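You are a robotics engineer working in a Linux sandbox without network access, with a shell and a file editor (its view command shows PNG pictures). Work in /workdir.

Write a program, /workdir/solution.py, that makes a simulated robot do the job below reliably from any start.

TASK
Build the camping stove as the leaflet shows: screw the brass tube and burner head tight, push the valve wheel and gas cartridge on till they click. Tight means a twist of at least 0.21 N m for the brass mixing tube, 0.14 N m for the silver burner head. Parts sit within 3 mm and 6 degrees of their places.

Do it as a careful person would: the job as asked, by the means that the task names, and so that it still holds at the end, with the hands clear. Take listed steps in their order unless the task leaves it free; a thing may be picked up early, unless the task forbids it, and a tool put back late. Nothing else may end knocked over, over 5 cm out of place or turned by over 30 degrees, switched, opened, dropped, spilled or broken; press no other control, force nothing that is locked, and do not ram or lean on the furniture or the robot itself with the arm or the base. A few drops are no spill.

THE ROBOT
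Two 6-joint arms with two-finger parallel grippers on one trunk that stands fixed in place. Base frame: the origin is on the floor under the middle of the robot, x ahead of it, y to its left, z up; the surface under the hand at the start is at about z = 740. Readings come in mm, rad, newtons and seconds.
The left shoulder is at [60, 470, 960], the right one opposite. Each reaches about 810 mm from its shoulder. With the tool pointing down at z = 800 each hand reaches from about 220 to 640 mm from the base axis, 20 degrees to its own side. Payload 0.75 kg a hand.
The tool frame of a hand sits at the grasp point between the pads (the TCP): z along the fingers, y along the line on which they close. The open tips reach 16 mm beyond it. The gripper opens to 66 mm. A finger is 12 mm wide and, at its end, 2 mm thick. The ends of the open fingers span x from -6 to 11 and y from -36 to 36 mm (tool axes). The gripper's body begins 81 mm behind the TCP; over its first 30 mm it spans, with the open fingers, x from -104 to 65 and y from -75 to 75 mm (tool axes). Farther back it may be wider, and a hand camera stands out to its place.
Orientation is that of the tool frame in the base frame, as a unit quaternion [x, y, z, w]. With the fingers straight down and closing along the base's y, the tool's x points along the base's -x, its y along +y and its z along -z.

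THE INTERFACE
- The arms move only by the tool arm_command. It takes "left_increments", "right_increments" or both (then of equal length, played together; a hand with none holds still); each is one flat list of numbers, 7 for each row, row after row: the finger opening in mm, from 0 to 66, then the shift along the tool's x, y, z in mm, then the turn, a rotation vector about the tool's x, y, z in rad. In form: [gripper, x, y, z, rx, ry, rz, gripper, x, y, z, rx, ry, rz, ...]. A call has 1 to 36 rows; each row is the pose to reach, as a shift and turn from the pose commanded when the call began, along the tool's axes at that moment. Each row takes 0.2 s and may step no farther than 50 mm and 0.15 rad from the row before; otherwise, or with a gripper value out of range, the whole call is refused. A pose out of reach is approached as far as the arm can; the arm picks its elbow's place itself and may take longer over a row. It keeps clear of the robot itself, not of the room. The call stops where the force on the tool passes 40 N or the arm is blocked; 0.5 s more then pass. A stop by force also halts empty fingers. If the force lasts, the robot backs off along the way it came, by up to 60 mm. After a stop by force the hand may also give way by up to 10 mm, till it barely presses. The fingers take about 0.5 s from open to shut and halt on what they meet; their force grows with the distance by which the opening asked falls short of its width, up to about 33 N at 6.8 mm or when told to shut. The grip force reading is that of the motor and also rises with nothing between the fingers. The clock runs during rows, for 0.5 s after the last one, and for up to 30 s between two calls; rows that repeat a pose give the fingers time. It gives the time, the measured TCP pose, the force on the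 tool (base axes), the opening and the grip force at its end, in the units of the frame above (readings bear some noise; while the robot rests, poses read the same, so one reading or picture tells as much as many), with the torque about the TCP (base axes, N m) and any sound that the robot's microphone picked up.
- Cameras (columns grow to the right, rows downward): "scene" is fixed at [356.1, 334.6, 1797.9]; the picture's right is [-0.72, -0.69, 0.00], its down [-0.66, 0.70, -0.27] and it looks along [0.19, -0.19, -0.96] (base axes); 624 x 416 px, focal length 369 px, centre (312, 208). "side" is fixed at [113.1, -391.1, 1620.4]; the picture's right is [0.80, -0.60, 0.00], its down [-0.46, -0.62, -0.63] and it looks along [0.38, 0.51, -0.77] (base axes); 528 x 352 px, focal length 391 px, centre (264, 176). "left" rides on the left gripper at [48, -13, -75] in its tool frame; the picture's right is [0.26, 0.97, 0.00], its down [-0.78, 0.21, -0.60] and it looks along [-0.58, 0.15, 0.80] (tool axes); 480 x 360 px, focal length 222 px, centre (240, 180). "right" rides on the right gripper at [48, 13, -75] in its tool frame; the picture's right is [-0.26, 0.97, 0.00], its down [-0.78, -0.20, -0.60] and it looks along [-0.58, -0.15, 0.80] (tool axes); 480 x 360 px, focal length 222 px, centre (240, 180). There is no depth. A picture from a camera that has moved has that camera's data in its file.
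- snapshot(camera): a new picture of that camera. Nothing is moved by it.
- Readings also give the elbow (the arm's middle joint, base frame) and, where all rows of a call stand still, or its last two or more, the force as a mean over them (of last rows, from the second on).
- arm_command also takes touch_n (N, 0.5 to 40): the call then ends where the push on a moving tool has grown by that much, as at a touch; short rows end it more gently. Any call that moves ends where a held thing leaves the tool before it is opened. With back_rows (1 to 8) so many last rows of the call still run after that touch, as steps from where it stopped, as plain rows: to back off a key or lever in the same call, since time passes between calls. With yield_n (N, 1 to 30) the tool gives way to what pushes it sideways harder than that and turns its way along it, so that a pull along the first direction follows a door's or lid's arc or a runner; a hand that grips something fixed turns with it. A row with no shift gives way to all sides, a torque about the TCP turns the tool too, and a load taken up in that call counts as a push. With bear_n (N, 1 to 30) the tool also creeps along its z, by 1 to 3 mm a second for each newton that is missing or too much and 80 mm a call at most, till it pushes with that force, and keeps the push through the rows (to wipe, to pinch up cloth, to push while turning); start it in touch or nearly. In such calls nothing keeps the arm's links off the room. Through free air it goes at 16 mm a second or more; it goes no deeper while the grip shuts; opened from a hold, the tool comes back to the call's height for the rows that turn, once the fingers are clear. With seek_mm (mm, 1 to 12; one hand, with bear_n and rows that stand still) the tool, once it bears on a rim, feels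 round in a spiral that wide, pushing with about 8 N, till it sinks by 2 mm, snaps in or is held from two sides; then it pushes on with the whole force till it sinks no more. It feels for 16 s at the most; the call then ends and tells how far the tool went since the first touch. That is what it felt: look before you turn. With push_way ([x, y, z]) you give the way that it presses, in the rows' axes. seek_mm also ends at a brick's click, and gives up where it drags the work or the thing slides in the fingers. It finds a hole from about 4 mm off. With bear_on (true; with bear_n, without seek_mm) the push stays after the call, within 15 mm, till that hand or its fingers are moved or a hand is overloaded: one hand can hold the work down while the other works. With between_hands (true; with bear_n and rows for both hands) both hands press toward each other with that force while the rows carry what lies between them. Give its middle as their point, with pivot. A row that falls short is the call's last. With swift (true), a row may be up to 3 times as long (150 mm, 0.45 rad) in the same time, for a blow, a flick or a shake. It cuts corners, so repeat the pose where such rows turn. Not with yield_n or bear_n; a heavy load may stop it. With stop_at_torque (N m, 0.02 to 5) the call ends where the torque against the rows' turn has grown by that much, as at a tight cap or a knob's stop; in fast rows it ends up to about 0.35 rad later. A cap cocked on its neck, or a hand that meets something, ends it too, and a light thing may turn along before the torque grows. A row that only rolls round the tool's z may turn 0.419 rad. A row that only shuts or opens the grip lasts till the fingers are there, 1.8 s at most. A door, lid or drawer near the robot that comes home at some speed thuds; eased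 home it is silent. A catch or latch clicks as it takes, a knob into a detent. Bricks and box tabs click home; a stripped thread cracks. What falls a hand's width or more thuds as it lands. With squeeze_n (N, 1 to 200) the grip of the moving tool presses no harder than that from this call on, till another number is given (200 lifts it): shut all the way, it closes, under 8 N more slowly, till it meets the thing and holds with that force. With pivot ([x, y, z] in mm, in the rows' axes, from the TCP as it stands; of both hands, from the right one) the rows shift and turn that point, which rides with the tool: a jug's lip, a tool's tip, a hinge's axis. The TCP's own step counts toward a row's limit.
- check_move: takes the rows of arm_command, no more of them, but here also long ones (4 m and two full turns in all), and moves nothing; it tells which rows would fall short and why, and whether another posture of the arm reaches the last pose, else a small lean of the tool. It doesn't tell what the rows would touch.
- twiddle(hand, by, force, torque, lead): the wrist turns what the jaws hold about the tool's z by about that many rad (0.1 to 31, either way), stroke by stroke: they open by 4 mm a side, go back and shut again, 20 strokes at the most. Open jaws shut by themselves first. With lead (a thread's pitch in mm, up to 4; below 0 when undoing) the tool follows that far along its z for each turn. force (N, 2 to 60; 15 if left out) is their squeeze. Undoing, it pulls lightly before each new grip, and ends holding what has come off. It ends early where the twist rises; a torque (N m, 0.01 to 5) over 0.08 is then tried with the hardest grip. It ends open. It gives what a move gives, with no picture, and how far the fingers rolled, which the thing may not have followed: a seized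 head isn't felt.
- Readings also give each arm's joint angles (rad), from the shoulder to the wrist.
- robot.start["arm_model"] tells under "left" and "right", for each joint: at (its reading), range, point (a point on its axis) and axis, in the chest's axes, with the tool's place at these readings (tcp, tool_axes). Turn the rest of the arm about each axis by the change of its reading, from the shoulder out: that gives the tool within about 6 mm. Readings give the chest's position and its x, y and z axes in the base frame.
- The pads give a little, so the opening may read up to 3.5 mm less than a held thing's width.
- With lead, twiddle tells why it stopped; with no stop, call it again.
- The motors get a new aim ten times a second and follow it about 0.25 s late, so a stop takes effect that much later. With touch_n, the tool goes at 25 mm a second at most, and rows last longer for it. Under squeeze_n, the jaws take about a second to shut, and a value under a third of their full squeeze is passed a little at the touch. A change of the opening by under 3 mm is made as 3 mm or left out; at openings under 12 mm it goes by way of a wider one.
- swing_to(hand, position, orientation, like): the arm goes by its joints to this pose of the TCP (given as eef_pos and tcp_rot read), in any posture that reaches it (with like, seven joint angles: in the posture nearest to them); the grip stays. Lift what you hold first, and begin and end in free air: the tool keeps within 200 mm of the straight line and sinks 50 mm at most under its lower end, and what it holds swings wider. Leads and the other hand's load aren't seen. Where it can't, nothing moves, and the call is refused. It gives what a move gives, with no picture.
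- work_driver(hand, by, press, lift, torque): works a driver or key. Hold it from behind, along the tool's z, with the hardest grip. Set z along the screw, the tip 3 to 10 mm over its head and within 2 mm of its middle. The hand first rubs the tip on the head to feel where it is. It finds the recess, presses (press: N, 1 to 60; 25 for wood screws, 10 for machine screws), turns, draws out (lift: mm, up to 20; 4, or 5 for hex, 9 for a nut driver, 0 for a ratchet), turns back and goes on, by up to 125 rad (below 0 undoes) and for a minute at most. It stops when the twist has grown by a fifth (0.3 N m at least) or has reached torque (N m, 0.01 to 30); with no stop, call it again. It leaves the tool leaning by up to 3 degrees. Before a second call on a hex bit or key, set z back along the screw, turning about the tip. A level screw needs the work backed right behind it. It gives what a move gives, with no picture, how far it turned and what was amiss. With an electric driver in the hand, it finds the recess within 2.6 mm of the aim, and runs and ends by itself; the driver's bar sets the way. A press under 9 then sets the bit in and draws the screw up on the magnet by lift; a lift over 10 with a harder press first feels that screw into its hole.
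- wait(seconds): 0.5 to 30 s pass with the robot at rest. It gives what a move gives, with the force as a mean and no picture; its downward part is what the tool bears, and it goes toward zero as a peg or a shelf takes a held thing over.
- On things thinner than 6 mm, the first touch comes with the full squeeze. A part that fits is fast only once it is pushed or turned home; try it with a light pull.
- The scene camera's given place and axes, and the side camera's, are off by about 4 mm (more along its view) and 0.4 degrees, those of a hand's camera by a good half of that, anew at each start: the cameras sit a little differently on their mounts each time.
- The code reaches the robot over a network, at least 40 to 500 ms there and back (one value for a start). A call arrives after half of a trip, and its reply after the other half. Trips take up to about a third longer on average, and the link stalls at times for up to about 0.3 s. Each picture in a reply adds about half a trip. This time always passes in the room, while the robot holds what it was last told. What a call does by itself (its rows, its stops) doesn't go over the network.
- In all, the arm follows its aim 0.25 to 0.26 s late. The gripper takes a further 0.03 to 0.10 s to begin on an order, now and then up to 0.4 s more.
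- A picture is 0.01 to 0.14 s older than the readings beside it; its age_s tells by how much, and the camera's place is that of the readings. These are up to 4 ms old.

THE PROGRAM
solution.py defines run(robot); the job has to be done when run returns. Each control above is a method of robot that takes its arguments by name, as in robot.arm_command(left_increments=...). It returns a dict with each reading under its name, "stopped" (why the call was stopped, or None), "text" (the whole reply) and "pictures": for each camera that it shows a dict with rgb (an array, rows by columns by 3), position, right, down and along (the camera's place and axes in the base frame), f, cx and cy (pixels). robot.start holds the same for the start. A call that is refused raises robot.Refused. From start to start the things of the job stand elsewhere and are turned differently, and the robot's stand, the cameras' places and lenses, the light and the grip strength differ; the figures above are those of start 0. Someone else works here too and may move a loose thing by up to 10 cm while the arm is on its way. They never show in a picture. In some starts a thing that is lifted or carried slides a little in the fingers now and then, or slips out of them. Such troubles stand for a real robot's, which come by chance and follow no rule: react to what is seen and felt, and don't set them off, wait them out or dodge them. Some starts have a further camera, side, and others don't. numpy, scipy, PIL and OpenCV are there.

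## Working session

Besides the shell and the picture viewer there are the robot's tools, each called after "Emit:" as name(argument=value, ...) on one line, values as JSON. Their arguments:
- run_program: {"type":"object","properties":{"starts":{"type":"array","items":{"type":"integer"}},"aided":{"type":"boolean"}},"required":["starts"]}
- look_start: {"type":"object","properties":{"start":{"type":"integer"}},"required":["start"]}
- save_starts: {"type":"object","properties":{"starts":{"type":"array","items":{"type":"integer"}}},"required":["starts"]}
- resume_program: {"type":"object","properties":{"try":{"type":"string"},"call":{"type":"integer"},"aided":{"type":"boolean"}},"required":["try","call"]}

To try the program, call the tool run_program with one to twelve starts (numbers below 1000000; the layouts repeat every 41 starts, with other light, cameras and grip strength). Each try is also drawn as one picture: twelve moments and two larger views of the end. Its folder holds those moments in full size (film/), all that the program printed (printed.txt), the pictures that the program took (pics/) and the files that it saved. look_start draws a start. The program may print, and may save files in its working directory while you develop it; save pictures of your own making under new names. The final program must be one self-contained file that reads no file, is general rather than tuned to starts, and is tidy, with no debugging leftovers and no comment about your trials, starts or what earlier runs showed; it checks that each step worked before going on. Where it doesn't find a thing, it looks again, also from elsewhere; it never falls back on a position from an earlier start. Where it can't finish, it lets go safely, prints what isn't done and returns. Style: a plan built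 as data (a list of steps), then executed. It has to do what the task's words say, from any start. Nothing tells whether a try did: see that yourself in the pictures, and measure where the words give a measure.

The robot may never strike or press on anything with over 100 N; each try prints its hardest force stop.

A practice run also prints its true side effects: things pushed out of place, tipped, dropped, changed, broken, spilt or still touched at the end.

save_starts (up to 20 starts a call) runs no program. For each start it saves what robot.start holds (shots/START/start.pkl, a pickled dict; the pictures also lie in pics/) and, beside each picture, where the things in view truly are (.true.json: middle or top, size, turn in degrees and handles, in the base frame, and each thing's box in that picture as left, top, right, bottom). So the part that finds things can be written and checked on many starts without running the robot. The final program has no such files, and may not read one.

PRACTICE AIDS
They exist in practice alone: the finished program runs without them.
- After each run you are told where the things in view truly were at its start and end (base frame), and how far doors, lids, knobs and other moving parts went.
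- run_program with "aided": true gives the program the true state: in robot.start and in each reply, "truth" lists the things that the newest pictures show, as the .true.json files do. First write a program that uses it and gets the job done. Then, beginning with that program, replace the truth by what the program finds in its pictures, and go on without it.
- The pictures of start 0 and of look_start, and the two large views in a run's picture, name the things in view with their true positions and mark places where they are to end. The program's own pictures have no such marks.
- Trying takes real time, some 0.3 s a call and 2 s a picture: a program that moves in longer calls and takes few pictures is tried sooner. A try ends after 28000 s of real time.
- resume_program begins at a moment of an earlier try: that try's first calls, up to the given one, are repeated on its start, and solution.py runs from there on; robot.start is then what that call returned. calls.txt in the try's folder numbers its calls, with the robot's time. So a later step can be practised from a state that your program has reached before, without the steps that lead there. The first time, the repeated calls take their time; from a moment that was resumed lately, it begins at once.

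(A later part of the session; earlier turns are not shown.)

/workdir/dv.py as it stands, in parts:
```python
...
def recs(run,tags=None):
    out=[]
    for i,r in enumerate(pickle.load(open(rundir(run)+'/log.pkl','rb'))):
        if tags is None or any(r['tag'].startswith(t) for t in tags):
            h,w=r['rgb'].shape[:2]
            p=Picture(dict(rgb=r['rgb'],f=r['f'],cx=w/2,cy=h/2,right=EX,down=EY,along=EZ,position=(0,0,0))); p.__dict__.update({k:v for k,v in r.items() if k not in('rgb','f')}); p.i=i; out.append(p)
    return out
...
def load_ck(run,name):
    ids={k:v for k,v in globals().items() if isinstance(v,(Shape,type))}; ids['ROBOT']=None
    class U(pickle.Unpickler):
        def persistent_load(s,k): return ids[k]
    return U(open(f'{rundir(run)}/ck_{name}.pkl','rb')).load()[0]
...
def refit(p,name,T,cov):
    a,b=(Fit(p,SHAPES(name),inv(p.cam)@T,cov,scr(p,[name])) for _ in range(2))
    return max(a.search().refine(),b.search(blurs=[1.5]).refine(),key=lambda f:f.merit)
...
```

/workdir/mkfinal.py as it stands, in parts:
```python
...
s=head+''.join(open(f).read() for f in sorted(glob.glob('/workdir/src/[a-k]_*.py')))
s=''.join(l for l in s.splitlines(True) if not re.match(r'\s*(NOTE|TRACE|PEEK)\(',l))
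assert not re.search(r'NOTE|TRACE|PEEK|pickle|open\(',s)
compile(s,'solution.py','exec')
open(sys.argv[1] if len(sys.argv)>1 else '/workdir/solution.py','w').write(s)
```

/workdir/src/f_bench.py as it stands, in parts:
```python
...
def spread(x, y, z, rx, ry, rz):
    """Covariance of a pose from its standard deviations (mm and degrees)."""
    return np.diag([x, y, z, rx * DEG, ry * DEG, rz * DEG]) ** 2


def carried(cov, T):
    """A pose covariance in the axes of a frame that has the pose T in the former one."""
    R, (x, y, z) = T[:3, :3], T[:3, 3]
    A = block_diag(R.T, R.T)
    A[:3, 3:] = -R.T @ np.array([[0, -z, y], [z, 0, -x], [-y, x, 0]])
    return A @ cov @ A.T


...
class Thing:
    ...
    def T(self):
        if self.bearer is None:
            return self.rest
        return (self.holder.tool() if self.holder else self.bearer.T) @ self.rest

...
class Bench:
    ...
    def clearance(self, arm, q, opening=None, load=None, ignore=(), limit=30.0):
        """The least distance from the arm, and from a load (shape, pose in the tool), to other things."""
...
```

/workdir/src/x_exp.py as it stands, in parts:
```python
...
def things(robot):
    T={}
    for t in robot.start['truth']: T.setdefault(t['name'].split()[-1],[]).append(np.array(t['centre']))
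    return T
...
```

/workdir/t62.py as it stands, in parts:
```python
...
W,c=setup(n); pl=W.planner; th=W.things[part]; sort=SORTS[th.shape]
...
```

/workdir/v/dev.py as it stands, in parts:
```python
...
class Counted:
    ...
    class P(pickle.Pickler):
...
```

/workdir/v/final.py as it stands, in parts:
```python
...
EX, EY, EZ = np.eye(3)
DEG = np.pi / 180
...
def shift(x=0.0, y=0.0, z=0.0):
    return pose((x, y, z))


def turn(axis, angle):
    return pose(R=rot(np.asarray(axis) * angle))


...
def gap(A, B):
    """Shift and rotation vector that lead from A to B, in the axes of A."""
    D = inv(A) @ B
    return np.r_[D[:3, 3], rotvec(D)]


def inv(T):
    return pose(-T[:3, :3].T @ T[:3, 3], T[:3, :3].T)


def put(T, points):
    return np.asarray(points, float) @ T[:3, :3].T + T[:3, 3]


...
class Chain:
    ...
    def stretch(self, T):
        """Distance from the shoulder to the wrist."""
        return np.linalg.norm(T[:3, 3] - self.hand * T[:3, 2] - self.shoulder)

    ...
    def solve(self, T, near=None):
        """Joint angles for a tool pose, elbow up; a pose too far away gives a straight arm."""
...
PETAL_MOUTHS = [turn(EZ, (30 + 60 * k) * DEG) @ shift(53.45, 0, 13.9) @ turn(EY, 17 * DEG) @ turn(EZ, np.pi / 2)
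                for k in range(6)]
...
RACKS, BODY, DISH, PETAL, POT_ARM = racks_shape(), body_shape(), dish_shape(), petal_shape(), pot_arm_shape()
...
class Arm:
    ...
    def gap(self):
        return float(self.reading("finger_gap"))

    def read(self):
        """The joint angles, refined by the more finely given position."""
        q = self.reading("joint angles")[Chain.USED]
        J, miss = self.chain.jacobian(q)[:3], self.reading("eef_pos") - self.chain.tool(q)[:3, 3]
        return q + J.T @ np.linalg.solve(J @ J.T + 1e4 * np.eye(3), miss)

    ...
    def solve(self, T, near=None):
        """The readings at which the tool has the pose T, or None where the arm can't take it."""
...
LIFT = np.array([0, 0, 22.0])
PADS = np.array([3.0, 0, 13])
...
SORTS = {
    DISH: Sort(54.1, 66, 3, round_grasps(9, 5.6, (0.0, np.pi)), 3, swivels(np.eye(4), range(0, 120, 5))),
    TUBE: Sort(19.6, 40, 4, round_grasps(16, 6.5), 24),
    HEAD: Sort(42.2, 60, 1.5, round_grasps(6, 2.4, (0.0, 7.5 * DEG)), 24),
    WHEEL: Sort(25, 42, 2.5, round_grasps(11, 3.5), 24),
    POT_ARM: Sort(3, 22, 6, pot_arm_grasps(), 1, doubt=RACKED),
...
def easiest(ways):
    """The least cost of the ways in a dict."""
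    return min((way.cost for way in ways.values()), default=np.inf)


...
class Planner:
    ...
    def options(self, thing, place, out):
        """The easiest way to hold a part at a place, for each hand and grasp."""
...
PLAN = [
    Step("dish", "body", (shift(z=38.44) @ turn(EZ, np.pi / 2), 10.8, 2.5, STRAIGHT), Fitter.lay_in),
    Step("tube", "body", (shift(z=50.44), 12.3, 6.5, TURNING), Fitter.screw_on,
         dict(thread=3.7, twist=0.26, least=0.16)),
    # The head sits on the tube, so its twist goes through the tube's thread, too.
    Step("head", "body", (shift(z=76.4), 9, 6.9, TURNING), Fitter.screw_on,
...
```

```bash
cd /workdir && cat src/e_arm.py
```

```text
# ---------------------------------------------------------------- one arm
DOWN = pose(R=np.diag([-1.0, 1.0, -1.0]))


class Trouble(Exception):
    """Something went wrong that calls for another attempt."""


class Stopped(Trouble):
    """A move was cut short."""


class Arm:
    """An arm that learns how its readings err and how far its joints lag behind their commands.

    error holds the joints' offsets (6), their give under the arm's weight (2), the shift of the
    board (3), the camera's seat (6), and what is left in the present posture (6).
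    """

    LASTING = np.r_[[0.015, 0.02, 0.02, 0.03, 0.035, 0.03], 0.002, 0.004, 8, 8, 6, 1.3, 1.0, 2.5, [0.003] * 3]
    PASSING = np.r_[[0.35] * 3, [0.002] * 3]
    BANDS = np.array([2.7, 14, 5.5, 2.5, 4.5, 3.5]) * 1e-3  # friction holds a joint within these
    SCATTER = np.array([1.1, 1.8, 2.3, 2.2, 3.2, 2.0]) * 1e-3  # and this is how evenly it lands
    STIFFNESS = np.array([70, 265, 227, 60, 105, 10.4])  # N m for each rad by which a joint is held back
    SAG = 0.0024  # rad for each N m of the arm's own weight
    STRENGTH = 12.8  # the most that the shoulder lifts briskly (N m)

    def __init__(self, robot, side, sounds):
        self.robot, self.side, self.sounds, self.reply = robot, side, sounds, robot.start
        self.chain = Chain(robot.start, side)
        self.aim = self.q = self.read()
        self.mount = inv(self.chain.tool(self.q)) @ Picture(robot.start["pictures"][side]).given
        self.parking = self.chain.solve(shift(290, 490 * np.sign(self.chain.shoulder[1]), 1040) @ DOWN)
        self.board = np.eye(4)
        self.opening, self.squeeze = 66.0, 200
        self.held, self.least_gap, self.haste = None, 0.0, 1.0
        self.error = np.zeros(23)
        self.cov = np.diag(np.r_[self.LASTING, self.PASSING] ** 2)
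        self.lag = np.c_[np.zeros(6), self.BANDS]
        self.lag_cov = np.array([np.diag([0.007, 0.25 * band]) ** 2 for band in self.BANDS])
        self.way = np.zeros(6)

    def reading(self, name):
        return np.array(self.reply[f"{self.side}_{name}"])

    @property
    def gap(self):
        return float(self.reading("finger_gap"))

    def read(self):
        """The joint angles, refined by the more finely given position."""
        q = self.reading("joint angles")[Chain.USED]
        J, miss = self.chain.jacobian(q)[:3], self.reading("eef_pos") - self.chain.tool(q)[:3, 3]
        return q + J.T @ np.linalg.solve(J @ J.T + 1e4 * np.eye(3), miss)

    # Where the hand truly is, in the board's frame.
    def offsets(self, q, error):
        return error[:6] + np.r_[0, error[6:8] * self.chain.torques(q), 0, 0, 0]

    def tool(self, q=None, error=None):
        q, error = self.q if q is None else q, self.error if error is None else error
        T = self.chain.tool(q + self.offsets(q, error))
        return inv(self.board) @ shift(*error[8:11]) @ T @ nudge(error[17:])

    def seat(self, error=None):
        return self.mount @ nudge((self.error if error is None else error)[11:17])

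    def camera(self, error=None):
        return self.tool(error=error) @ self.seat(error)

    def viewing(self, point, heading, tilt, distance, row):
        """The tool's pose in which the camera sees a point from that far, in that row of its picture."""
        R = rot(EZ * heading) @ rot(EY * -tilt) @ DOWN[:3, :3]
        return pose(point - R @ put(self.seat(), unit([0, (row - 180) / 222, 1]) * distance), R)

    def bearing(self, point):
        """The direction in which a point lies from the shoulder."""
        x, y, _ = point - put(inv(self.board), self.chain.shoulder)
        return np.arctan2(y, x)

    def distance(self, point):
        """How far a point is from the shoulder."""
        return np.linalg.norm(put(self.board, point) - self.chain.shoulder)

    def solve(self, T, near=None):
        """The readings at which the tool has the pose T, or None where the arm can't take it."""
        goal = shift(*-self.error[8:11]) @ self.board @ T @ inv(nudge(self.error[17:]))
        if self.chain.stretch(goal) > 603:
            return None
        q = self.chain.solve(goal, near)
        q = q - self.offsets(q, self.error)
        inside = (q > self.chain.low + 0.04).all() and (q < self.chain.high - 0.04).all()
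        return q if inside and abs(q[4]) > 0.12 else None

    def expect(self):
        """How the board, as the camera sees it, shifts with the errors."""
        here = self.camera()
        steps = 1e-5 * np.eye(23)
        return np.array([gap(inv(here), inv(self.camera(self.error + d))) for d in steps]).T / 1e-5

    def learn(self, fit, J):
        gain = self.cov @ J.T @ fit.stiffness
        self.error = self.error + gain @ fit.x
        self.cov = self.cov - gain @ (fit.prior - fit.cov) @ gain.T

    @staticmethod
    def sliding(distance):
        """What adds to the doubt about the errors if the board slides and turns by about so many mm."""
        return np.diag(np.r_[0.002, np.zeros(7), 1.2, 1.2, np.zeros(13)] * distance) ** 2

    # Moving.
    def give(self, q, force, point):
        """By how much the joints give way when a point of the tool exerts a force."""
        J, lever = self.chain.jacobian(q), self.chain.tool(q)[:3, :3] @ point
        return (J[:3].T @ force + J[3:].T @ np.cross(lever, force)) / 1000 / self.STIFFNESS

    def holding(self, q):
        """The command that would hold the arm and its load in a posture, if it had no friction."""
        aim = q + self.lag[:, 0] - self.SAG * np.r_[0, self.chain.torques(q), 0, 0, 0]
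        if self.held:
            aim += self.give(q, WEIGHTS.get(self.held.shape, 0) * EZ, put(self.held.rest, self.held.shape.ball[0]))
        return aim

    def overload(self, q, shape):
        """By how much (N m) the shoulder is too weak to lift a part in a posture."""
        reach = np.linalg.norm(self.chain.tool(q)[:2, 3] - self.chain.shoulder[:2]) / 1000
        return max(0, self.chain.torques(q)[0] + WEIGHTS.get(shape, 0) * reach - self.STRENGTH)

    def begin(self):
        """Goes to the parking posture, and has it commanded outright, so that all later steps count from it."""
        self.follow([self.parking])
        T = self.chain.tool(self.parking)
        with suppress(self.robot.Refused):
            self.note(self.robot.swing_to(hand=self.side, position=T[:3, 3].tolist(),
                                          orientation=Rotation.from_matrix(T[:3, :3]).as_quat().tolist(),
                                          like=np.insert(self.parking, 2, 0).tolist()))
            self.aim, self.lag[:, 0] = self.parking, 0

    def note(self, reply):
        """Takes in new readings."""
        self.reply, before = reply, self.q
        self.q = self.read()
        self.sounds += re.findall("snap|pop", str(reply.get("heard")))
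        keep = np.r_[np.ones(17), np.full(6, np.exp(-np.abs(self.q - before).sum()))]
        self.error = self.error * keep
        self.cov = self.cov * np.outer(keep, keep) + np.diag((1 - keep ** 2) * np.r_[self.LASTING, self.PASSING] ** 2)

    def send(self, aims, **options):
        """Commands these joint angles, one row each."""
        for first in range(0, len(aims), 30):
            part, origin = aims[first:first + 30], self.chain.tool(self.aim)
            rows = [float(v) for q in part for v in (self.opening, *gap(origin, self.chain.tool(q)))]
            try:
                self.note(self.robot.arm_command(**{f"{self.side}_increments": rows}, **options))
            except self.robot.Refused as refusal:
                raise Trouble(f"a move of the {self.side} hand was refused: {refusal}") from None
            self.aim = part[-1]
            stopped, short = self.reply["stopped"], "out of reach" in self.reply["text"]
            if stopped or short:
                self.aim = self.holding(self.q) + self.way * self.lag[:, 1] * (not stopped)
                self.haste = max(0.25, self.haste * (0.6 if "force" in str(stopped) else 1))
                self.way = np.zeros(6)
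                self.lag_cov[:, 0, 0] += 0.005 ** 2
            if self.held and (self.gap < self.least_gap or "left the tool" in str(stopped)):
                thing, self.held = self.held, None
                thing.lose()
                raise Trouble(f"the {thing.name} slipped out of the {self.side} hand")
            if stopped or short:
                raise Stopped(f"the {self.side} hand was stopped: {stopped or 'out of reach'}")

    def follow(self, path, pace=1.0, free=True):
        """Goes through these readings. Each joint's command leads by the lag that is expected."""
        path = np.array([self.q, *path])
        poses = [self.chain.tool(q) for q in path]
        steps = np.array([gap(A, B) for A, B in zip(poses, poses[1:])])
        reach = np.abs(np.diff(path, axis=0))
        cost = np.maximum(np.linalg.norm(steps[:, :3], axis=1) / 30, np.linalg.norm(steps[:, 3:], axis=1) / 0.11)
        cost = np.maximum(cost, np.maximum(reach[:, :3].sum(1) / 0.07, reach[:, 3:].sum(1) / 0.13))
        # In a stretched arm, friction reads as a great force, and more so at speed.
        limit = self.haste * np.clip([(602 - self.chain.stretch(T)) / 55 for T in poses[1:]], 0.25, 1)
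        clock = np.r_[0, np.cumsum(cost / np.minimum(pace, limit))]
        ticks = [clock[-1]]
        for step in np.minimum(1, 0.2 * 1.6 ** np.minimum(np.arange(999), 9)):
            if ticks[0] - step <= 0:
                break
            ticks.insert(0, ticks[0] - step)
        aims, last, at, moved = [], self.aim, self.q, np.zeros(6, bool)
        aim = last.clip(*(self.holding(self.q) + side * np.abs(self.lag[:, 1]) for side in (-1, 1)))
        for t in ticks:
            q = np.array([np.interp(t, clock, column) for column in path.T])
            go = np.abs(q - at) > 0.0008
            go |= moved & ((q - at) * self.way > 0)
            self.way = np.where(go, np.sign(q - at), self.way)
            aim = np.where(go, self.holding(q) + self.way * self.lag[:, 1], aim)
            aims += self.between(last, aim)
            last, at, moved = aim, np.where(go, q, at), moved | go
        travel = reach.sum(0)
        self.send(aims + [aim])
        if free and np.linalg.norm(self.reading("wrist_force")) < 20:
            miss = aim - self.holding(self.q) - self.way * self.lag[:, 1]
            for j in np.flatnonzero(moved):
                h, P = np.array([1, self.way[j]]), self.lag_cov[j]
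                P += np.diag([0.002 ** 2 * min(travel.sum(), 2) + 0.0004 ** 2, (0.03 * self.BANDS[j]) ** 2])
                gain = P @ h / (h @ P @ h + (self.SCATTER[j] + 0.01 * min(travel[j], 0.1)) ** 2)
                self.lag[j] += gain * miss[j]
                P -= np.outer(gain, h @ P)

    def between(self, a, b):
        """Rows from a to b that are short enough."""
        step = gap(self.chain.tool(a), self.chain.tool(b))
        n = int(max(np.linalg.norm(step[:3]) / 47, np.linalg.norm(step[3:]) / 0.14)) + 1
        return [a + (b - a) * (k + 1) / n for k in range(n)]

    def line(self, T, start=None):
        """The readings along a straight way of the tool to T, and whether the arm gets all the way."""
        q = self.q if start is None else start
        A = self.tool(q)
        step = gap(A, T)
        n = int(max(np.linalg.norm(step[:3]) / 8, np.linalg.norm(step[3:]) / 0.05)) + 1
        path = []
        for k in range(n):
            q = self.solve(A @ nudge(step * (k + 1) / n), q)
            if q is None:
                break
            path.append(q)
        return path, len(path) == n

    def glide(self, T, partly=False, **options):
        """Moves the tool straight to T, or, if partly will do, as far as it gets."""
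        path, whole = self.line(T)
        if not (whole or partly):
            raise Trouble(f"the {self.side} hand can't reach that far")
        if path:
            self.follow(path, **options)

    def flex(self, shoulder, elbow, swing=0.0):
        """Turns the commands of these two joints evenly; the tool keeps its orientation, or swings inward."""
        frames = self.chain.frames(self.aim + [0, shoulder, elbow, 0, 0, 0])
        R = rot(frames[1][:3, 1] * swing) @ self.chain.tool(self.aim)[:3, :3]
        end = self.chain.solve(pose(frames[4][:3, 3] + self.chain.hand * R[:, 2], R), self.aim)
        with suppress(Stopped):
            self.send(list(np.linspace(self.aim, end, int(max(abs(shoulder), abs(elbow), swing / 2) / 0.012) + 2)[1:]))
        NOTE("  flex", shoulder, elbow, swing, self.reading("wrist_force"), self.tool()[:3, 3], self.chain.stretch(self.chain.tool(self.q)), self.held.height, self.q[[1, 2, 4]])

    def haul(self):
        """Lifts a heavy load and draws it in, if the arm is stretched.

        Where the shoulder is too weak for it, the wrist swings it inward first. In a stretched arm the frictions of
        shoulder and elbow read as a force that stops it, unless they cancel: so the two always turn the same way.
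        """
        for _ in range(20):
            height = self.held.height
            if self.chain.stretch(self.chain.tool(self.q)) < 545:
                break
            if self.overload(self.q, self.held.shape) and self.q[4] < 1.5:
                lead = self.holding(self.q)[1] - self.lag[1, 1] - self.aim[1]
                self.flex(lead, np.clip((height - 20) / 450, -0.04, 0), 0.09)
            else:
                rise = 0.04 + max(0, 110 - height) / 800
                self.flex(-rise, -rise / 2)
                if self.held.height > 60:
                    self.flex(0.03, 0.015)
                    self.flex(0.01, min(0.25, (self.held.height - 40) / 320))

    def relax(self):
        """Commands the posture that the arm has come to, so that it no longer presses."""
        aim = self.holding(self.q)
        self.send(list(np.linspace(self.aim, aim, int(np.abs(aim - self.aim).max() / 0.03) + 2)[1:]))
        self.way = np.zeros(6)

    def bear(self, q, force, point, sliding=False):
        """Commands the joints so far beyond the posture q that a point of the tool exerts this force.

        The robot takes an arm that trails far for blocked, so the rest of a great force is put on only briefly.
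        """
        give = self.give(q, force, point)
        lead = give + (10 * (q - self.q) if sliding else give).clip(-self.lag[:, 1], self.lag[:, 1])
        peak = self.holding(q) + lead
        trail = np.linalg.norm(gap(self.chain.tool(self.q), self.chain.tool(peak))[:3])
        aim = peak - lead * max(0, 1 - 66 / trail)
        rows = max(3, int(np.abs(aim - self.aim).max() / 0.015))
        self.send([*np.linspace(self.aim, aim, rows + 1)[1:], aim, aim])
        if trail > 66:
            peak = aim + (peak - aim) * min(1, 135 / (trail - 66))
            self.send([peak, peak, peak, aim, aim], swift=True)

    def trim(self, goal, lead, slack):
        """The readings that best bring the frame lead (in the tool) to goal, and the present misfit.

        Each joint that moves adds its scatter, so only those are used that are worth it.
        """
        here = self.tool() @ lead
        miss = gap(here, goal) / slack
        J = np.array([gap(here, self.tool(self.q + d) @ lead) / slack for d in 1e-5 * np.eye(6)]).T / 1e-5
        noise = (J ** 2).sum(0) * self.SCATTER ** 2
        best = miss @ miss, np.zeros(6)
        for used in itertools.product((0, 1), repeat=6):
            A = J * used
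            step = np.linalg.solve(A.T @ A + np.eye(6) / 0.05 ** 2, A.T @ miss)
            cost = ((miss - J @ step) ** 2).sum() + 0.6 * noise @ used
            best = min(best, (cost, step), key=lambda pair: pair[0])
        return self.q + best[1], miss @ miss

    def settle(self, goal, lead=np.eye(4), slack=(0.7, 0.7, 0.9), tries=4):
        """Corrects the posture till the frame lead is about within slack (mm, its own axes) of goal."""
        for _ in range(tries):
            q, misfit = self.trim(goal, lead, np.r_[slack, [0.015] * 3])
            if misfit < 2 or np.abs(q - self.q).max() < 0.0008:
                break
            self.follow([q])
        if np.linalg.norm(gap(self.tool() @ lead, goal)[:3]) > 9:
            raise Trouble(f"the {self.side} hand doesn't get to where it should")

    def grip(self, opening, squeeze=200):
        """Opens or shuts the fingers; they press no harder than squeeze (N)."""
        self.opening = float(opening)
        self.send([self.aim] * 4, **({} if squeeze == self.squeeze else {"squeeze_n": squeeze}))
        self.squeeze = squeeze
```

```bash
cd /workdir && cat > t71.py <<'E'
exec(open('dv.py').read())
import sys
for run in sys.argv[1:]:
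    L=recs(run[:3]+'_start'+run[3:],['cartridge','review'])
    print(run)
    for p in L:
        if not getattr(p,'side',None): continue
        dish=p.things['dish']; out=[]
        body=[f for f in p.fits if 'body' in f[0]]
        if not body: continue
        Tb=p.cam@body[-1][1]
        dish=Tb@inv(p.things['body'])@dish
        p.things=dict(p.things); 
        for k,j in enumerate((3,2,1,0,4,5)):
            n=f'petal {k+1}'
            seat=dish@PETAL_MOUTHS[j]@shift(z=-10)
            p.things[n]=seat@shift(z=4)@turn(EX,5*DEG)@shift(z=-4)
        p.things['dish']=dish; p.things['body']=Tb
        for k,j in enumerate((3,2,1,0,4,5)):
            n=f'petal {k+1}'
            f=refit(p,n,p.things[n],carried(spread(0.6,0.4,1,0.7,4,1.0),shift(z=-4)))
            seat=dish@PETAL_MOUTHS[j]@shift(z=-10)
            g=gap(seat,p.cam@f.T)
            out.append(f'{g[4]*57:5.1f}({f.support:.1f},{f.count:3d})' if f.count>15 else '      -       ')
        print(' ',p.i,p.side[0],f'{p.t:.0f}',[f[0] for f in p.fits][0][:5].ljust(5),f'yaw {gap(np.eye(4),Tb)[5]*57:5.2f}',' '.join(out))
E
OMP_NUM_THREADS=1 python t71.py 059874 059889 058874 057880 058870 056855 2>&1 | cut -c1-170
```

```text
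059874
  191 r 2395 look  yaw -0.07  -0.3(0.7, 67)   0.7(0.8,105)   0.1(0.6, 64)       -          0.6(0.6, 38)       -       
  192 r 2405 look  yaw  0.15  -0.6(0.7, 74)   0.4(0.8,109)   0.5(0.6, 64)       -         -2.0(0.7, 53)       -       
  193 r 2427 peek  yaw  1.14   2.8(0.7, 80)   3.8(0.8, 98)   1.1(0.6, 68)       -          1.0(0.6, 43)       -       
  194 r 2433 peek  yaw  1.19   2.2(0.7, 81)   3.5(0.8, 97)   0.4(0.6, 68)       -         -0.2(0.7, 47)       -       
  195 r 2436 peek  yaw -0.30   5.9(0.8, 82)   5.2(0.8,100)   1.3(0.6, 67)       -          0.2(0.7, 52)       -       
  196 r 2473 look  yaw -0.77   2.6(0.7, 74)   4.3(0.7, 95)  -0.8(0.7, 56)   0.6(0.8, 17)  -0.5(0.6, 36)       -       
  197 l 2491 look  yaw -0.51   4.4(0.8, 81)   3.9(0.6, 97)   0.3(0.8, 75)  -0.0(0.7,128)   4.1(0.8, 95)  -0.2(0.9, 95)
  198 l 2497 look  yaw -0.50   4.0(0.8,123)   3.9(0.7, 58)   0.7(0.8, 55)   0.5(0.8, 80)   4.3(0.8,122)   0.1(0.7, 92)
  199 l 2504 look  yaw -0.55   3.9(0.7,103)   5.1(0.8, 83)   0.1(0.7,119)   0.2(0.8, 40)   4.3(0.8,103)   0.5(0.6,100)
059889
  153 r 2006 look  yaw  0.30       -              -              -              -              -              -       
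  154 r 2013 look  yaw  0.27       -              -              -              -              -              -       
  155 r 2040 peek  yaw  0.07   3.5(0.8, 17)       -              -              -              -              -       
  156 r 2046 peek  yaw -0.01       -              -              -              -              -              -       
  157 r 2050 peek  yaw -0.03       -              -              -              -              -              -       
  158 r 2077 look  yaw -0.06   2.8(0.7,121)   3.7(0.8,123)   0.5(0.7, 97)   3.1(0.8, 32)  -1.9(0.6, 26)   3.7(0.8, 35)
  159 l 2097 look  yaw -0.08   3.7(0.8, 85)   2.8(0.8, 92)   1.6(0.8, 65)   2.8(0.8,128)   4.3(0.8, 99)   3.5(0.8, 87)
  160 l 2104 look  yaw -0.58   4.9(0.7,125)   3.9(0.8, 53)   3.5(0.8, 64)   2.9(0.8, 64)   4.9(0.8,103)   3.9(0.7,108)
  161 l 2110 look  yaw -0.01   4.6(0.8,103)   3.8(0.8,105)   3.0(0.8, 92)   3.0(0.8, 56)   5.1(0.8,102)   3.9(0.7, 87)
  180 l 2303 look  yaw -0.26  -0.5(0.8, 83)   0.9(0.8, 84)   0.4(0.8, 72)  -2.0(0.7,128)  -0.1(0.8,102)  -0.3(0.9, 84)
  181 l 2309 look  yaw -0.28  -0.7(0.8,122)   0.7(0.7, 58)   0.5(0.8, 63)  -2.2(0.8, 72)  -0.4(0.8,107)  -0.5(0.7, 97)
  182 l 2315 look  yaw -0.09  -1.7(0.8,100)   0.7(0.8,102)   0.0(0.8, 98)  -2.2(0.7, 49)  -0.0(0.8,102)   0.4(0.7,103)
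058874
  203 r 2541 look  yaw -0.14   1.1(0.7, 65)   0.6(0.7,103)   0.1(0.6, 64)       -         -0.3(0.6, 35)       -       
  204 r 2553 look  yaw -0.07  -0.5(0.7, 75)   0.5(0.8,103)   1.0(0.6, 64)       -         -1.0(0.7, 45)       -       
  205 r 2573 peek  yaw  0.71   2.8(0.7, 78)   4.1(0.8, 96)   0.9(0.6, 67)       -          0.9(0.7, 40)       -       
  206 r 2579 peek  yaw  0.57   3.0(0.7, 79)   4.2(0.8, 98)   0.9(0.7, 67)       -          0.8(0.7, 44)       -       
  207 r 2582 peek  yaw -0.69   4.3(0.8, 80)   4.9(0.8,103)   0.3(0.6, 67)       -          1.0(0.7, 55)       -       
  208 r 2619 look  yaw -1.26   1.5(0.7, 74)   4.7(0.7, 95)  -1.1(0.7, 56)   1.3(0.7, 18)   1.9(0.7, 37)       -       
  209 l 2637 look  yaw -0.50   0.5(0.7, 85)   3.7(0.7, 77)  -0.1(0.8, 77)  -0.5(0.7,128)   3.5(0.8, 96)   2.1(0.9, 95)
  210 l 2644 look  yaw -0.49   0.5(0.8,122)   3.6(0.7, 73)   0.5(0.8, 54)  -0.1(0.8, 81)   3.8(0.8,122)   1.8(0.7, 90)
  211 l 2651 look  yaw -0.84   0.5(0.7,102)   4.6(0.8, 82)   0.5(0.8,120)  -0.3(0.8, 37)   3.8(0.8,103)   3.0(0.7,101)
  218 l 2721 look  yaw -0.76  -1.2(0.7, 88)  -0.2(0.8, 71)   0.3(0.8, 73)  -0.1(0.7,128)  -0.4(0.8,101)   1.9(0.9, 92)
  219 l 2727 look  yaw -0.72  -0.3(0.8,122)  -0.1(0.7, 68)   0.7(0.8, 56)   0.1(0.8, 81)  -0.7(0.8,122)   1.8(0.7, 91)
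  220 l 2733 look  yaw -0.83  -0.3(0.7,101)  -0.2(0.8, 80)   0.5(0.7,124)  -0.6(0.8, 32)  -0.6(0.8,102)   2.1(0.7, 96)
057880
  170 r 2774 look  yaw -0.10       -              -              -              -              -              -       
  171 r 2781 look  yaw -0.04       -              -              -              -              -              -       
  172 r 2803 peek  yaw  0.17       -              -              -              -              -              -       
  173 r 2810 peek  yaw  0.15       -              -              -              -              -              -       
  174 r 2814 peek  yaw  0.09       -              -              -              -              -              -       
  175 r 2836 look  yaw  0.01   5.0(0.8,127)   0.7(0.8,128)   0.6(0.6, 98)   1.0(0.9, 75)  -0.6(0.7, 34)   1.6(0.9, 43)
  176 r 2851 look  yaw  0.16   4.6(0.8, 85)  -0.9(0.9, 62)   0.5(0.7, 77)   0.2(0.9,106)   0.1(0.7,101)   1.1(0.8,115)
  177 r 2863 look  yaw -0.23   4.4(0.7,129)   0.6(0.8, 78)   1.0(0.8, 77)   0.4(0.8, 79)   0.1(0.8,108)   1.3(0.8,102)
  178 r 2874 look  yaw -0.03   5.2(0.8,100)  -0.7(0.7,114)  -0.1(0.8, 52)  -0.1(0.8,124)   0.3(0.8,104)   1.6(0.8, 70)
  182 r 2921 look  yaw -0.09  -0.5(0.8, 75)  -0.6(0.8, 52)   0.8(0.7, 82)   0.3(0.8, 91)  -0.4(0.7,113)   1.1(0.9,115)
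  183 r 2932 look  yaw -0.19  -2.2(0.8,128)  -0.2(0.7, 69)   0.6(0.8, 78)   0.4(0.7, 82)  -0.0(0.8,105)   1.0(0.8,101)
  184 r 2944 look  yaw -0.18  -1.1(0.8,101)  -0.5(0.8,119)   0.3(0.8, 55)   0.2(0.8,126)  -0.1(0.8,105)   1.1(0.8, 71)
058870
  203 r 2636 look  yaw  0.58   0.6(0.7, 88)  -0.1(0.7,109)   0.6(0.6, 67)       -         -1.7(0.6, 56)       -       
  204 r 2643 look  yaw  0.68   1.3(0.7,101)   0.2(0.7,124)   2.7(0.6, 62)       -         -1.4(0.5, 62)       -       
  205 r 2662 peek  yaw  0.95   4.4(0.7,107)   5.2(0.7,116)   1.7(0.7, 66)       -         -3.4(0.6, 61)       -       
  206 r 2669 peek  yaw  0.75   4.2(0.7,106)   5.1(0.7,112)   1.1(0.6, 60)       -          0.4(0.6, 51)       -       
  207 r 2672 peek  yaw  0.54   3.9(0.7,106)   6.1(0.7,111)   2.0(0.6, 61)       -         -0.9(0.5, 58)       -       
  208 r 2707 look  yaw  0.29   0.8(0.7,101)   5.9(0.7,117)   0.1(0.6, 81)   0.6(0.8, 35)   0.9(0.7, 28)   1.6(0.7, 26)
  209 l 2729 look  yaw  0.34   0.9(0.8, 89)   5.4(0.7, 98)   0.2(0.8, 54)   0.4(0.7,128)   0.4(0.8, 98)   0.5(0.8, 86)
  210 l 2736 look  yaw  0.40   1.5(0.8,122)   4.2(0.7, 72)  -0.3(0.7, 92)  -0.4(0.8, 87)   0.2(0.8,108)   0.4(0.7,120)
  211 l 2742 look  yaw  0.52   0.8(0.7,100)   5.5(0.8,100)  -0.0(0.8, 94)  -0.6(0.8, 73)   0.1(0.7,107)   1.0(0.7,107)
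  215 l 2820 look  yaw  0.24  -0.1(0.8, 89)  -0.4(0.7, 81)   0.0(0.8, 49)   0.2(0.7,128)   0.4(0.9, 97)  -0.3(0.8, 83)
  216 l 2827 look  yaw  0.13   0.4(0.8,123)  -1.2(0.7, 79)  -0.2(0.8, 79)   0.5(0.7, 74)   0.3(0.9,105)  -0.5(0.7,120)
  217 l 2834 look  yaw  0.38   0.6(0.7,103)  -1.1(0.8,102)  -0.1(0.8, 96)  -0.4(0.8, 61)   0.1(0.7,109)   0.6(0.7, 95)
056855
  163 r 2195 look  yaw -0.04   1.4(0.6, 91)  -0.1(0.7,113)   1.2(0.6, 69)       -         -0.5(0.6, 58)       -       
  164 r 2203 look  yaw -0.13   0.6(0.6,101)  -0.3(0.7, 83)   1.5(0.5, 48)       -         -0.8(0.7, 64)       -       
  165 r 2230 peek  yaw  0.19   4.1(0.7,107)   3.4(0.7, 92)   2.1(0.6, 58)       -         -0.2(0.6, 54)       -       
  166 r 2237 peek  yaw  0.14   3.8(0.7,105)   3.6(0.7, 81)   1.8(0.6, 47)       -         -1.4(0.7, 55)       -       
  167 r 2241 peek  yaw -0.37   4.4(0.7,105)   3.9(0.7, 77)   1.8(0.6, 44)       -         -0.5(0.6, 55)       -       
  168 r 2276 look  yaw -0.79   2.3(0.6, 99)   3.7(0.7,123)   0.6(0.6, 81)   0.2(0.8, 27)   1.7(0.7, 27)   0.6(0.8, 22)
  169 l 2296 look  yaw -0.86   3.5(0.7, 79)   3.9(0.8, 74)  -0.3(0.8, 60)  -0.1(0.7,128)   1.8(0.8,101)  -0.5(0.9, 99)
  170 l 2308 look  yaw -0.82   3.2(0.8,113)   3.4(0.7, 70)  -0.1(0.8, 47)   0.3(0.7, 71)   2.2(0.7,119)  -0.0(0.7,107)
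  171 l 2317 look  yaw -0.59   3.7(0.8,103)   4.4(0.8, 68)   0.4(0.8,110)   0.1(0.8, 48)   2.4(0.7, 98)  -1.1(0.7,105)
  178 l 2417 look  yaw -0.62  -0.8(0.7, 82)   0.1(0.8, 69)  -0.5(0.8, 60)  -0.0(0.7,128)   0.3(0.8,102)  -0.1(0.8, 94)
  179 l 2428 look  yaw -0.55  -1.0(0.8,105)  -0.4(0.7, 72)  -0.4(0.8, 51)   0.4(0.8, 72)   0.3(0.7,122)  -0.2(0.7,105)
  180 l 2438 look  yaw -0.47  -1.9(0.8, 99)   0.8(0.8, 68)  -0.1(0.8,114)   0.2(0.8, 43)   0.3(0.7, 99)   0.0(0.7, 96)
```

```bash
cd /workdir && cat > t72.py <<'E'
exec(open('dv.py').read())
import sys,os
for d in sys.argv[1:]:
    run=os.path.basename(d)
    if not os.path.exists(d+'/ck_review.pkl'): continue
    try: W=load_ck(run,'review')
    except Exception as e: print(run,'ERR',e); continue
    B=W.bench; P=W.planner; P.awkward=[]
    out=[]
    for step in PLAN[4:13]:
        t=B.things[step.part]; seat=W.seat(step); piv=shift(z=4)
        side=5.2 if 'petal' in step.part else 3.8
        a=seat.T@piv@turn(EX,side*DEG)@inv(piv)@turn(EY,4*DEG)
        r=[easiest(P.options(t,a,0*LIFT))]
        if r[0]>8:
            r+=[easiest(P.options(t,T,0*LIFT)) for T in (seat.T@turn(EY,4*DEG),seat.T@turn(EY,2*DEG),seat.T)]
            out.append(step.part+' '+'/'.join(f'{x:.0f}' for x in r))
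    print(run,B.left.board[:2,3].round(),' | '.join(out),flush=True)
E
ls -d runs/05[789]_start* > v/l.txt; (OMP_NUM_THREADS=1 timeout 560 python t72.py $(head -18 v/l.txt) > v/o1.txt 2>&1 &) ; OMP_NUM_THREADS=1 timeout 560 python t72.py $(tail -18 v/l.txt) > v/o2.txt 2>&1; sleep 10; cat v/o1.txt v/o2.txt
```

```text
057_start823 [465.  69.] 
057_start824 [518. 133.] 
057_start857 [406. 146.] 
057_start862 [519. 186.] 
057_start866 [524. 190.] 
057_start869 [450. -17.] 
057_start872 [472.  80.] 
057_start876 [411. 156.] 
057_start880 [445.  -4.] 
057_start883 [409. 108.] 
057_start887 [462. 193.] 
058_start861 [519. 141.] 
058_start863 [466. 138.] 
058_start867 [505. 189.] 
058_start868 [458.  50.] 
058_start870 [517.  77.] 
058_start874 [515. 186.] 
058_start878 [461. 139.] 
058_start881 [414.  51.] 
058_start885 [463. 132.] 
058_start888 [455.  -7.] 
058_start899 [461. 150.] 
059_start864 [468.  81.] 
059_start865 [510. 139.] 
059_start871 [455.  10.] 
059_start873 [459. 196.] 
059_start874 [516. 186.] 
059_start875 [464.  79.] 
059_start877 [460.   2.] 
059_start879 [413. 106.] 
059_start882 [514. 125.] 
059_start884 [510. 188.] 
059_start886 [413.  -5.] 
059_start889 [465. 100.] 
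```

```bash
cd /workdir && cat > t73.py <<'E'
exec(open('dv.py').read())
for ck in ('review','petal1+'):
    W=load_ck('059_start874',ck); B=W.bench; P=W.planner
    t=B.things['petal 1']; step=[s for s in PLAN if s.part=='petal 1'][0]; seat=W.seat(step); piv=shift(z=4)
    print(ck, gap(np.eye(4),B.things['dish'].T)*[1,1,1,57,57,57],P.awkward)
    for side,inp in ((0,0),(0,2),(0,4),(5.2,0),(5.2,4),(0,-4),(5.2,-4),(2.6,2)):
        a=seat.T@piv@turn(EX,side*DEG)@inv(piv)@turn(EY,inp*DEG)
        ways=P.options(t,a,0*LIFT)
        print('  ',side,inp,sorted((round(float(w.cost),1),k[0].side,k[1]) for k,w in ways.items())[:6])
S=SORTS[PETAL]; arm=B.left
for k,(G,c) in enumerate(S.grasps):
    for U in S.turns:
        T=seat.T@U@G
        goal = shift(*-arm.error[8:11]) @ arm.board @ T
        st=arm.chain.stretch(goal)
        if st<600:
            q=arm.chain.solve(goal); ok=arm.solve(T) is not None
            if ok:
                r=[]
                for far in (0,15,30,45):
                    q2=arm.solve(T@shift(z=-far),arm.solve(T))
                    r.append(None if q2 is None else round(float(B.clearance(arm,q2,20,ignore=(t,B.right),limit=10)),1))
                print(k,put(G,PADS).round(),round(np.arctan2(G[0,2],-G[2,2])/DEG),round(st),q,r)
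E
OMP_NUM_THREADS=1 python t73.py 2>&1 | cut -c1-190 | head -90
```

```text
review [-0.46  0.97 38.08 -0.3   0.56 88.8 ] []
   0 0 [(4.7, 'left', 54), (7.0, 'left', 76)]
   0 2 [(4.5, 'left', 54), (5.9, 'left', 76), (6.9, 'left', 55)]
   0 4 [(4.8, 'left', 54), (5.3, 'left', 55), (5.5, 'left', 76), (6.8, 'left', 78), (7.3, 'left', 79), (7.3, 'right', 78)]
   5.2 0 [(5.9, 'right', 68)]
   5.2 4 [(5.8, 'right', 78)]
   0 -4 [(4.8, 'left', 34), (5.2, 'left', 35), (5.4, 'left', 66), (6.4, 'left', 69), (6.5, 'left', 54)]
   5.2 -4 []
   2.6 2 []
petal1+ [ 0.    0.13 37.81  0.07  0.1  89.15] []
   0 0 [(5.1, 'left', 54)]
   0 2 []
   0 4 []
   5.2 0 [(6.8, 'right', 68)]
   5.2 4 []
   0 -4 [(6.3, 'left', 54)]
   5.2 -4 []
   2.6 2 []
18 [ 3.  0. 36.] 60 587 [ 0.9   1.17  0.69 -1.06  1.52  1.54] [-5.0, 0.9, 2.9, 4.8]
19 [-3.  0. 36.] -60 586 [ 0.9   1.17  0.71 -1.06  1.51 -1.59] [-8.8, -4.7, -1.5, 3.6]
44 [ 3.  0. 37.] 70 579 [ 0.93  1.18  0.79 -1.24  1.5   1.65] [-5.5, -6.1, -4.7, -3.3]
45 [-3.  0. 37.] -70 578 [ 0.93  1.18  0.8  -1.24  1.5  -1.47] [-10.1, -9.2, -6.9, -3.4]
54 [ 3.  0. 46.] 60 590 [ 0.9   1.17  0.65 -1.06  1.54  1.51] [4.3, 8.2, 10.0, 10.0]
55 [-3.  0. 46.] -60 589 [ 0.9   1.17  0.68 -1.06  1.53 -1.62] [-1.0, 3.3, 7.4, 10.0]
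71 [10.  0. 26.] -50 592 [ 0.89  1.18  0.63 -0.89  1.56 -1.66] [-10.0, -7.7, None, None]
72 [-10.   0.  26.] 50 593 [ 0.88  1.18  0.6  -0.89  1.56  1.46] [-3.7, -2.9, None, None]
74 [ 3.  0. 47.] 70 581 [ 0.93  1.17  0.77 -1.23  1.51  1.63] [-4.7, 1.3, 3.9, 5.9]
75 [-3.  0. 47.] -70 580 [ 0.93  1.18  0.78 -1.23  1.51 -1.5 ] [-8.9, -4.8, -0.7, 4.4]
76 [18.  0. 40.] 60 589 [ 0.87  1.18  0.66 -1.07  1.51  1.51] [0.5, 4.3, 8.7, 10.0]
77 [12.  0. 40.] -60 586 [ 0.93  1.17  0.71 -1.06  1.54 -1.58] [-8.4, -5.3, -1.1, 4.0]
78 [-12.   0.  40.] 60 587 [ 0.92  1.17  0.69 -1.06  1.54  1.54] [-2.6, -1.4, 1.2, 3.8]
79 [-18.   0.  40.] -60 588 [ 0.88  1.18  0.69 -1.07  1.5  -1.61] [-2.8, -0.8, 3.9, 8.5]
80 [15.  0. 26.] 60 586 [ 0.88  1.18  0.71 -1.07  1.49  1.55] [-4.2, -5.4, -1.6, 0.8]
81 [ 9.  0. 26.] -60 583 [ 0.92  1.17  0.75 -1.06  1.51 -1.55] [-10.3, -7.7, -4.8, -2.1]
82 [-9.  0. 26.] 60 584 [ 0.92  1.17  0.73 -1.06  1.52  1.58] [-9.1, -7.4, -4.7, -2.1]
83 [-15.   0.  26.] -60 584 [ 0.88  1.18  0.73 -1.07  1.48 -1.57] [-9.2, -9.2, -7.3, -3.1]
88 [18.  0. 40.] 70 581 [ 0.9   1.18  0.78 -1.24  1.48  1.63] [-3.9, -5.3, -0.3, 2.3]
89 [12.  0. 40.] -70 578 [ 0.96  1.18  0.8  -1.22  1.53 -1.47] [-9.2, -6.9, -3.4, 0.1]
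90 [-12.   0.  40.] 70 579 [ 0.95  1.17  0.79 -1.23  1.53  1.66] [-7.2, -5.5, -3.4, 0.1]
91 [-18.   0.  40.] -70 579 [ 0.9   1.18  0.79 -1.24  1.48 -1.49] [-9.2, -9.2, -6.4, -2.6]
94 [-9.  0. 27.] 70 577 [ 0.95  1.18  0.82 -1.23  1.51  1.69] [-10.3, -7.8, -4.9, -1.3]
```

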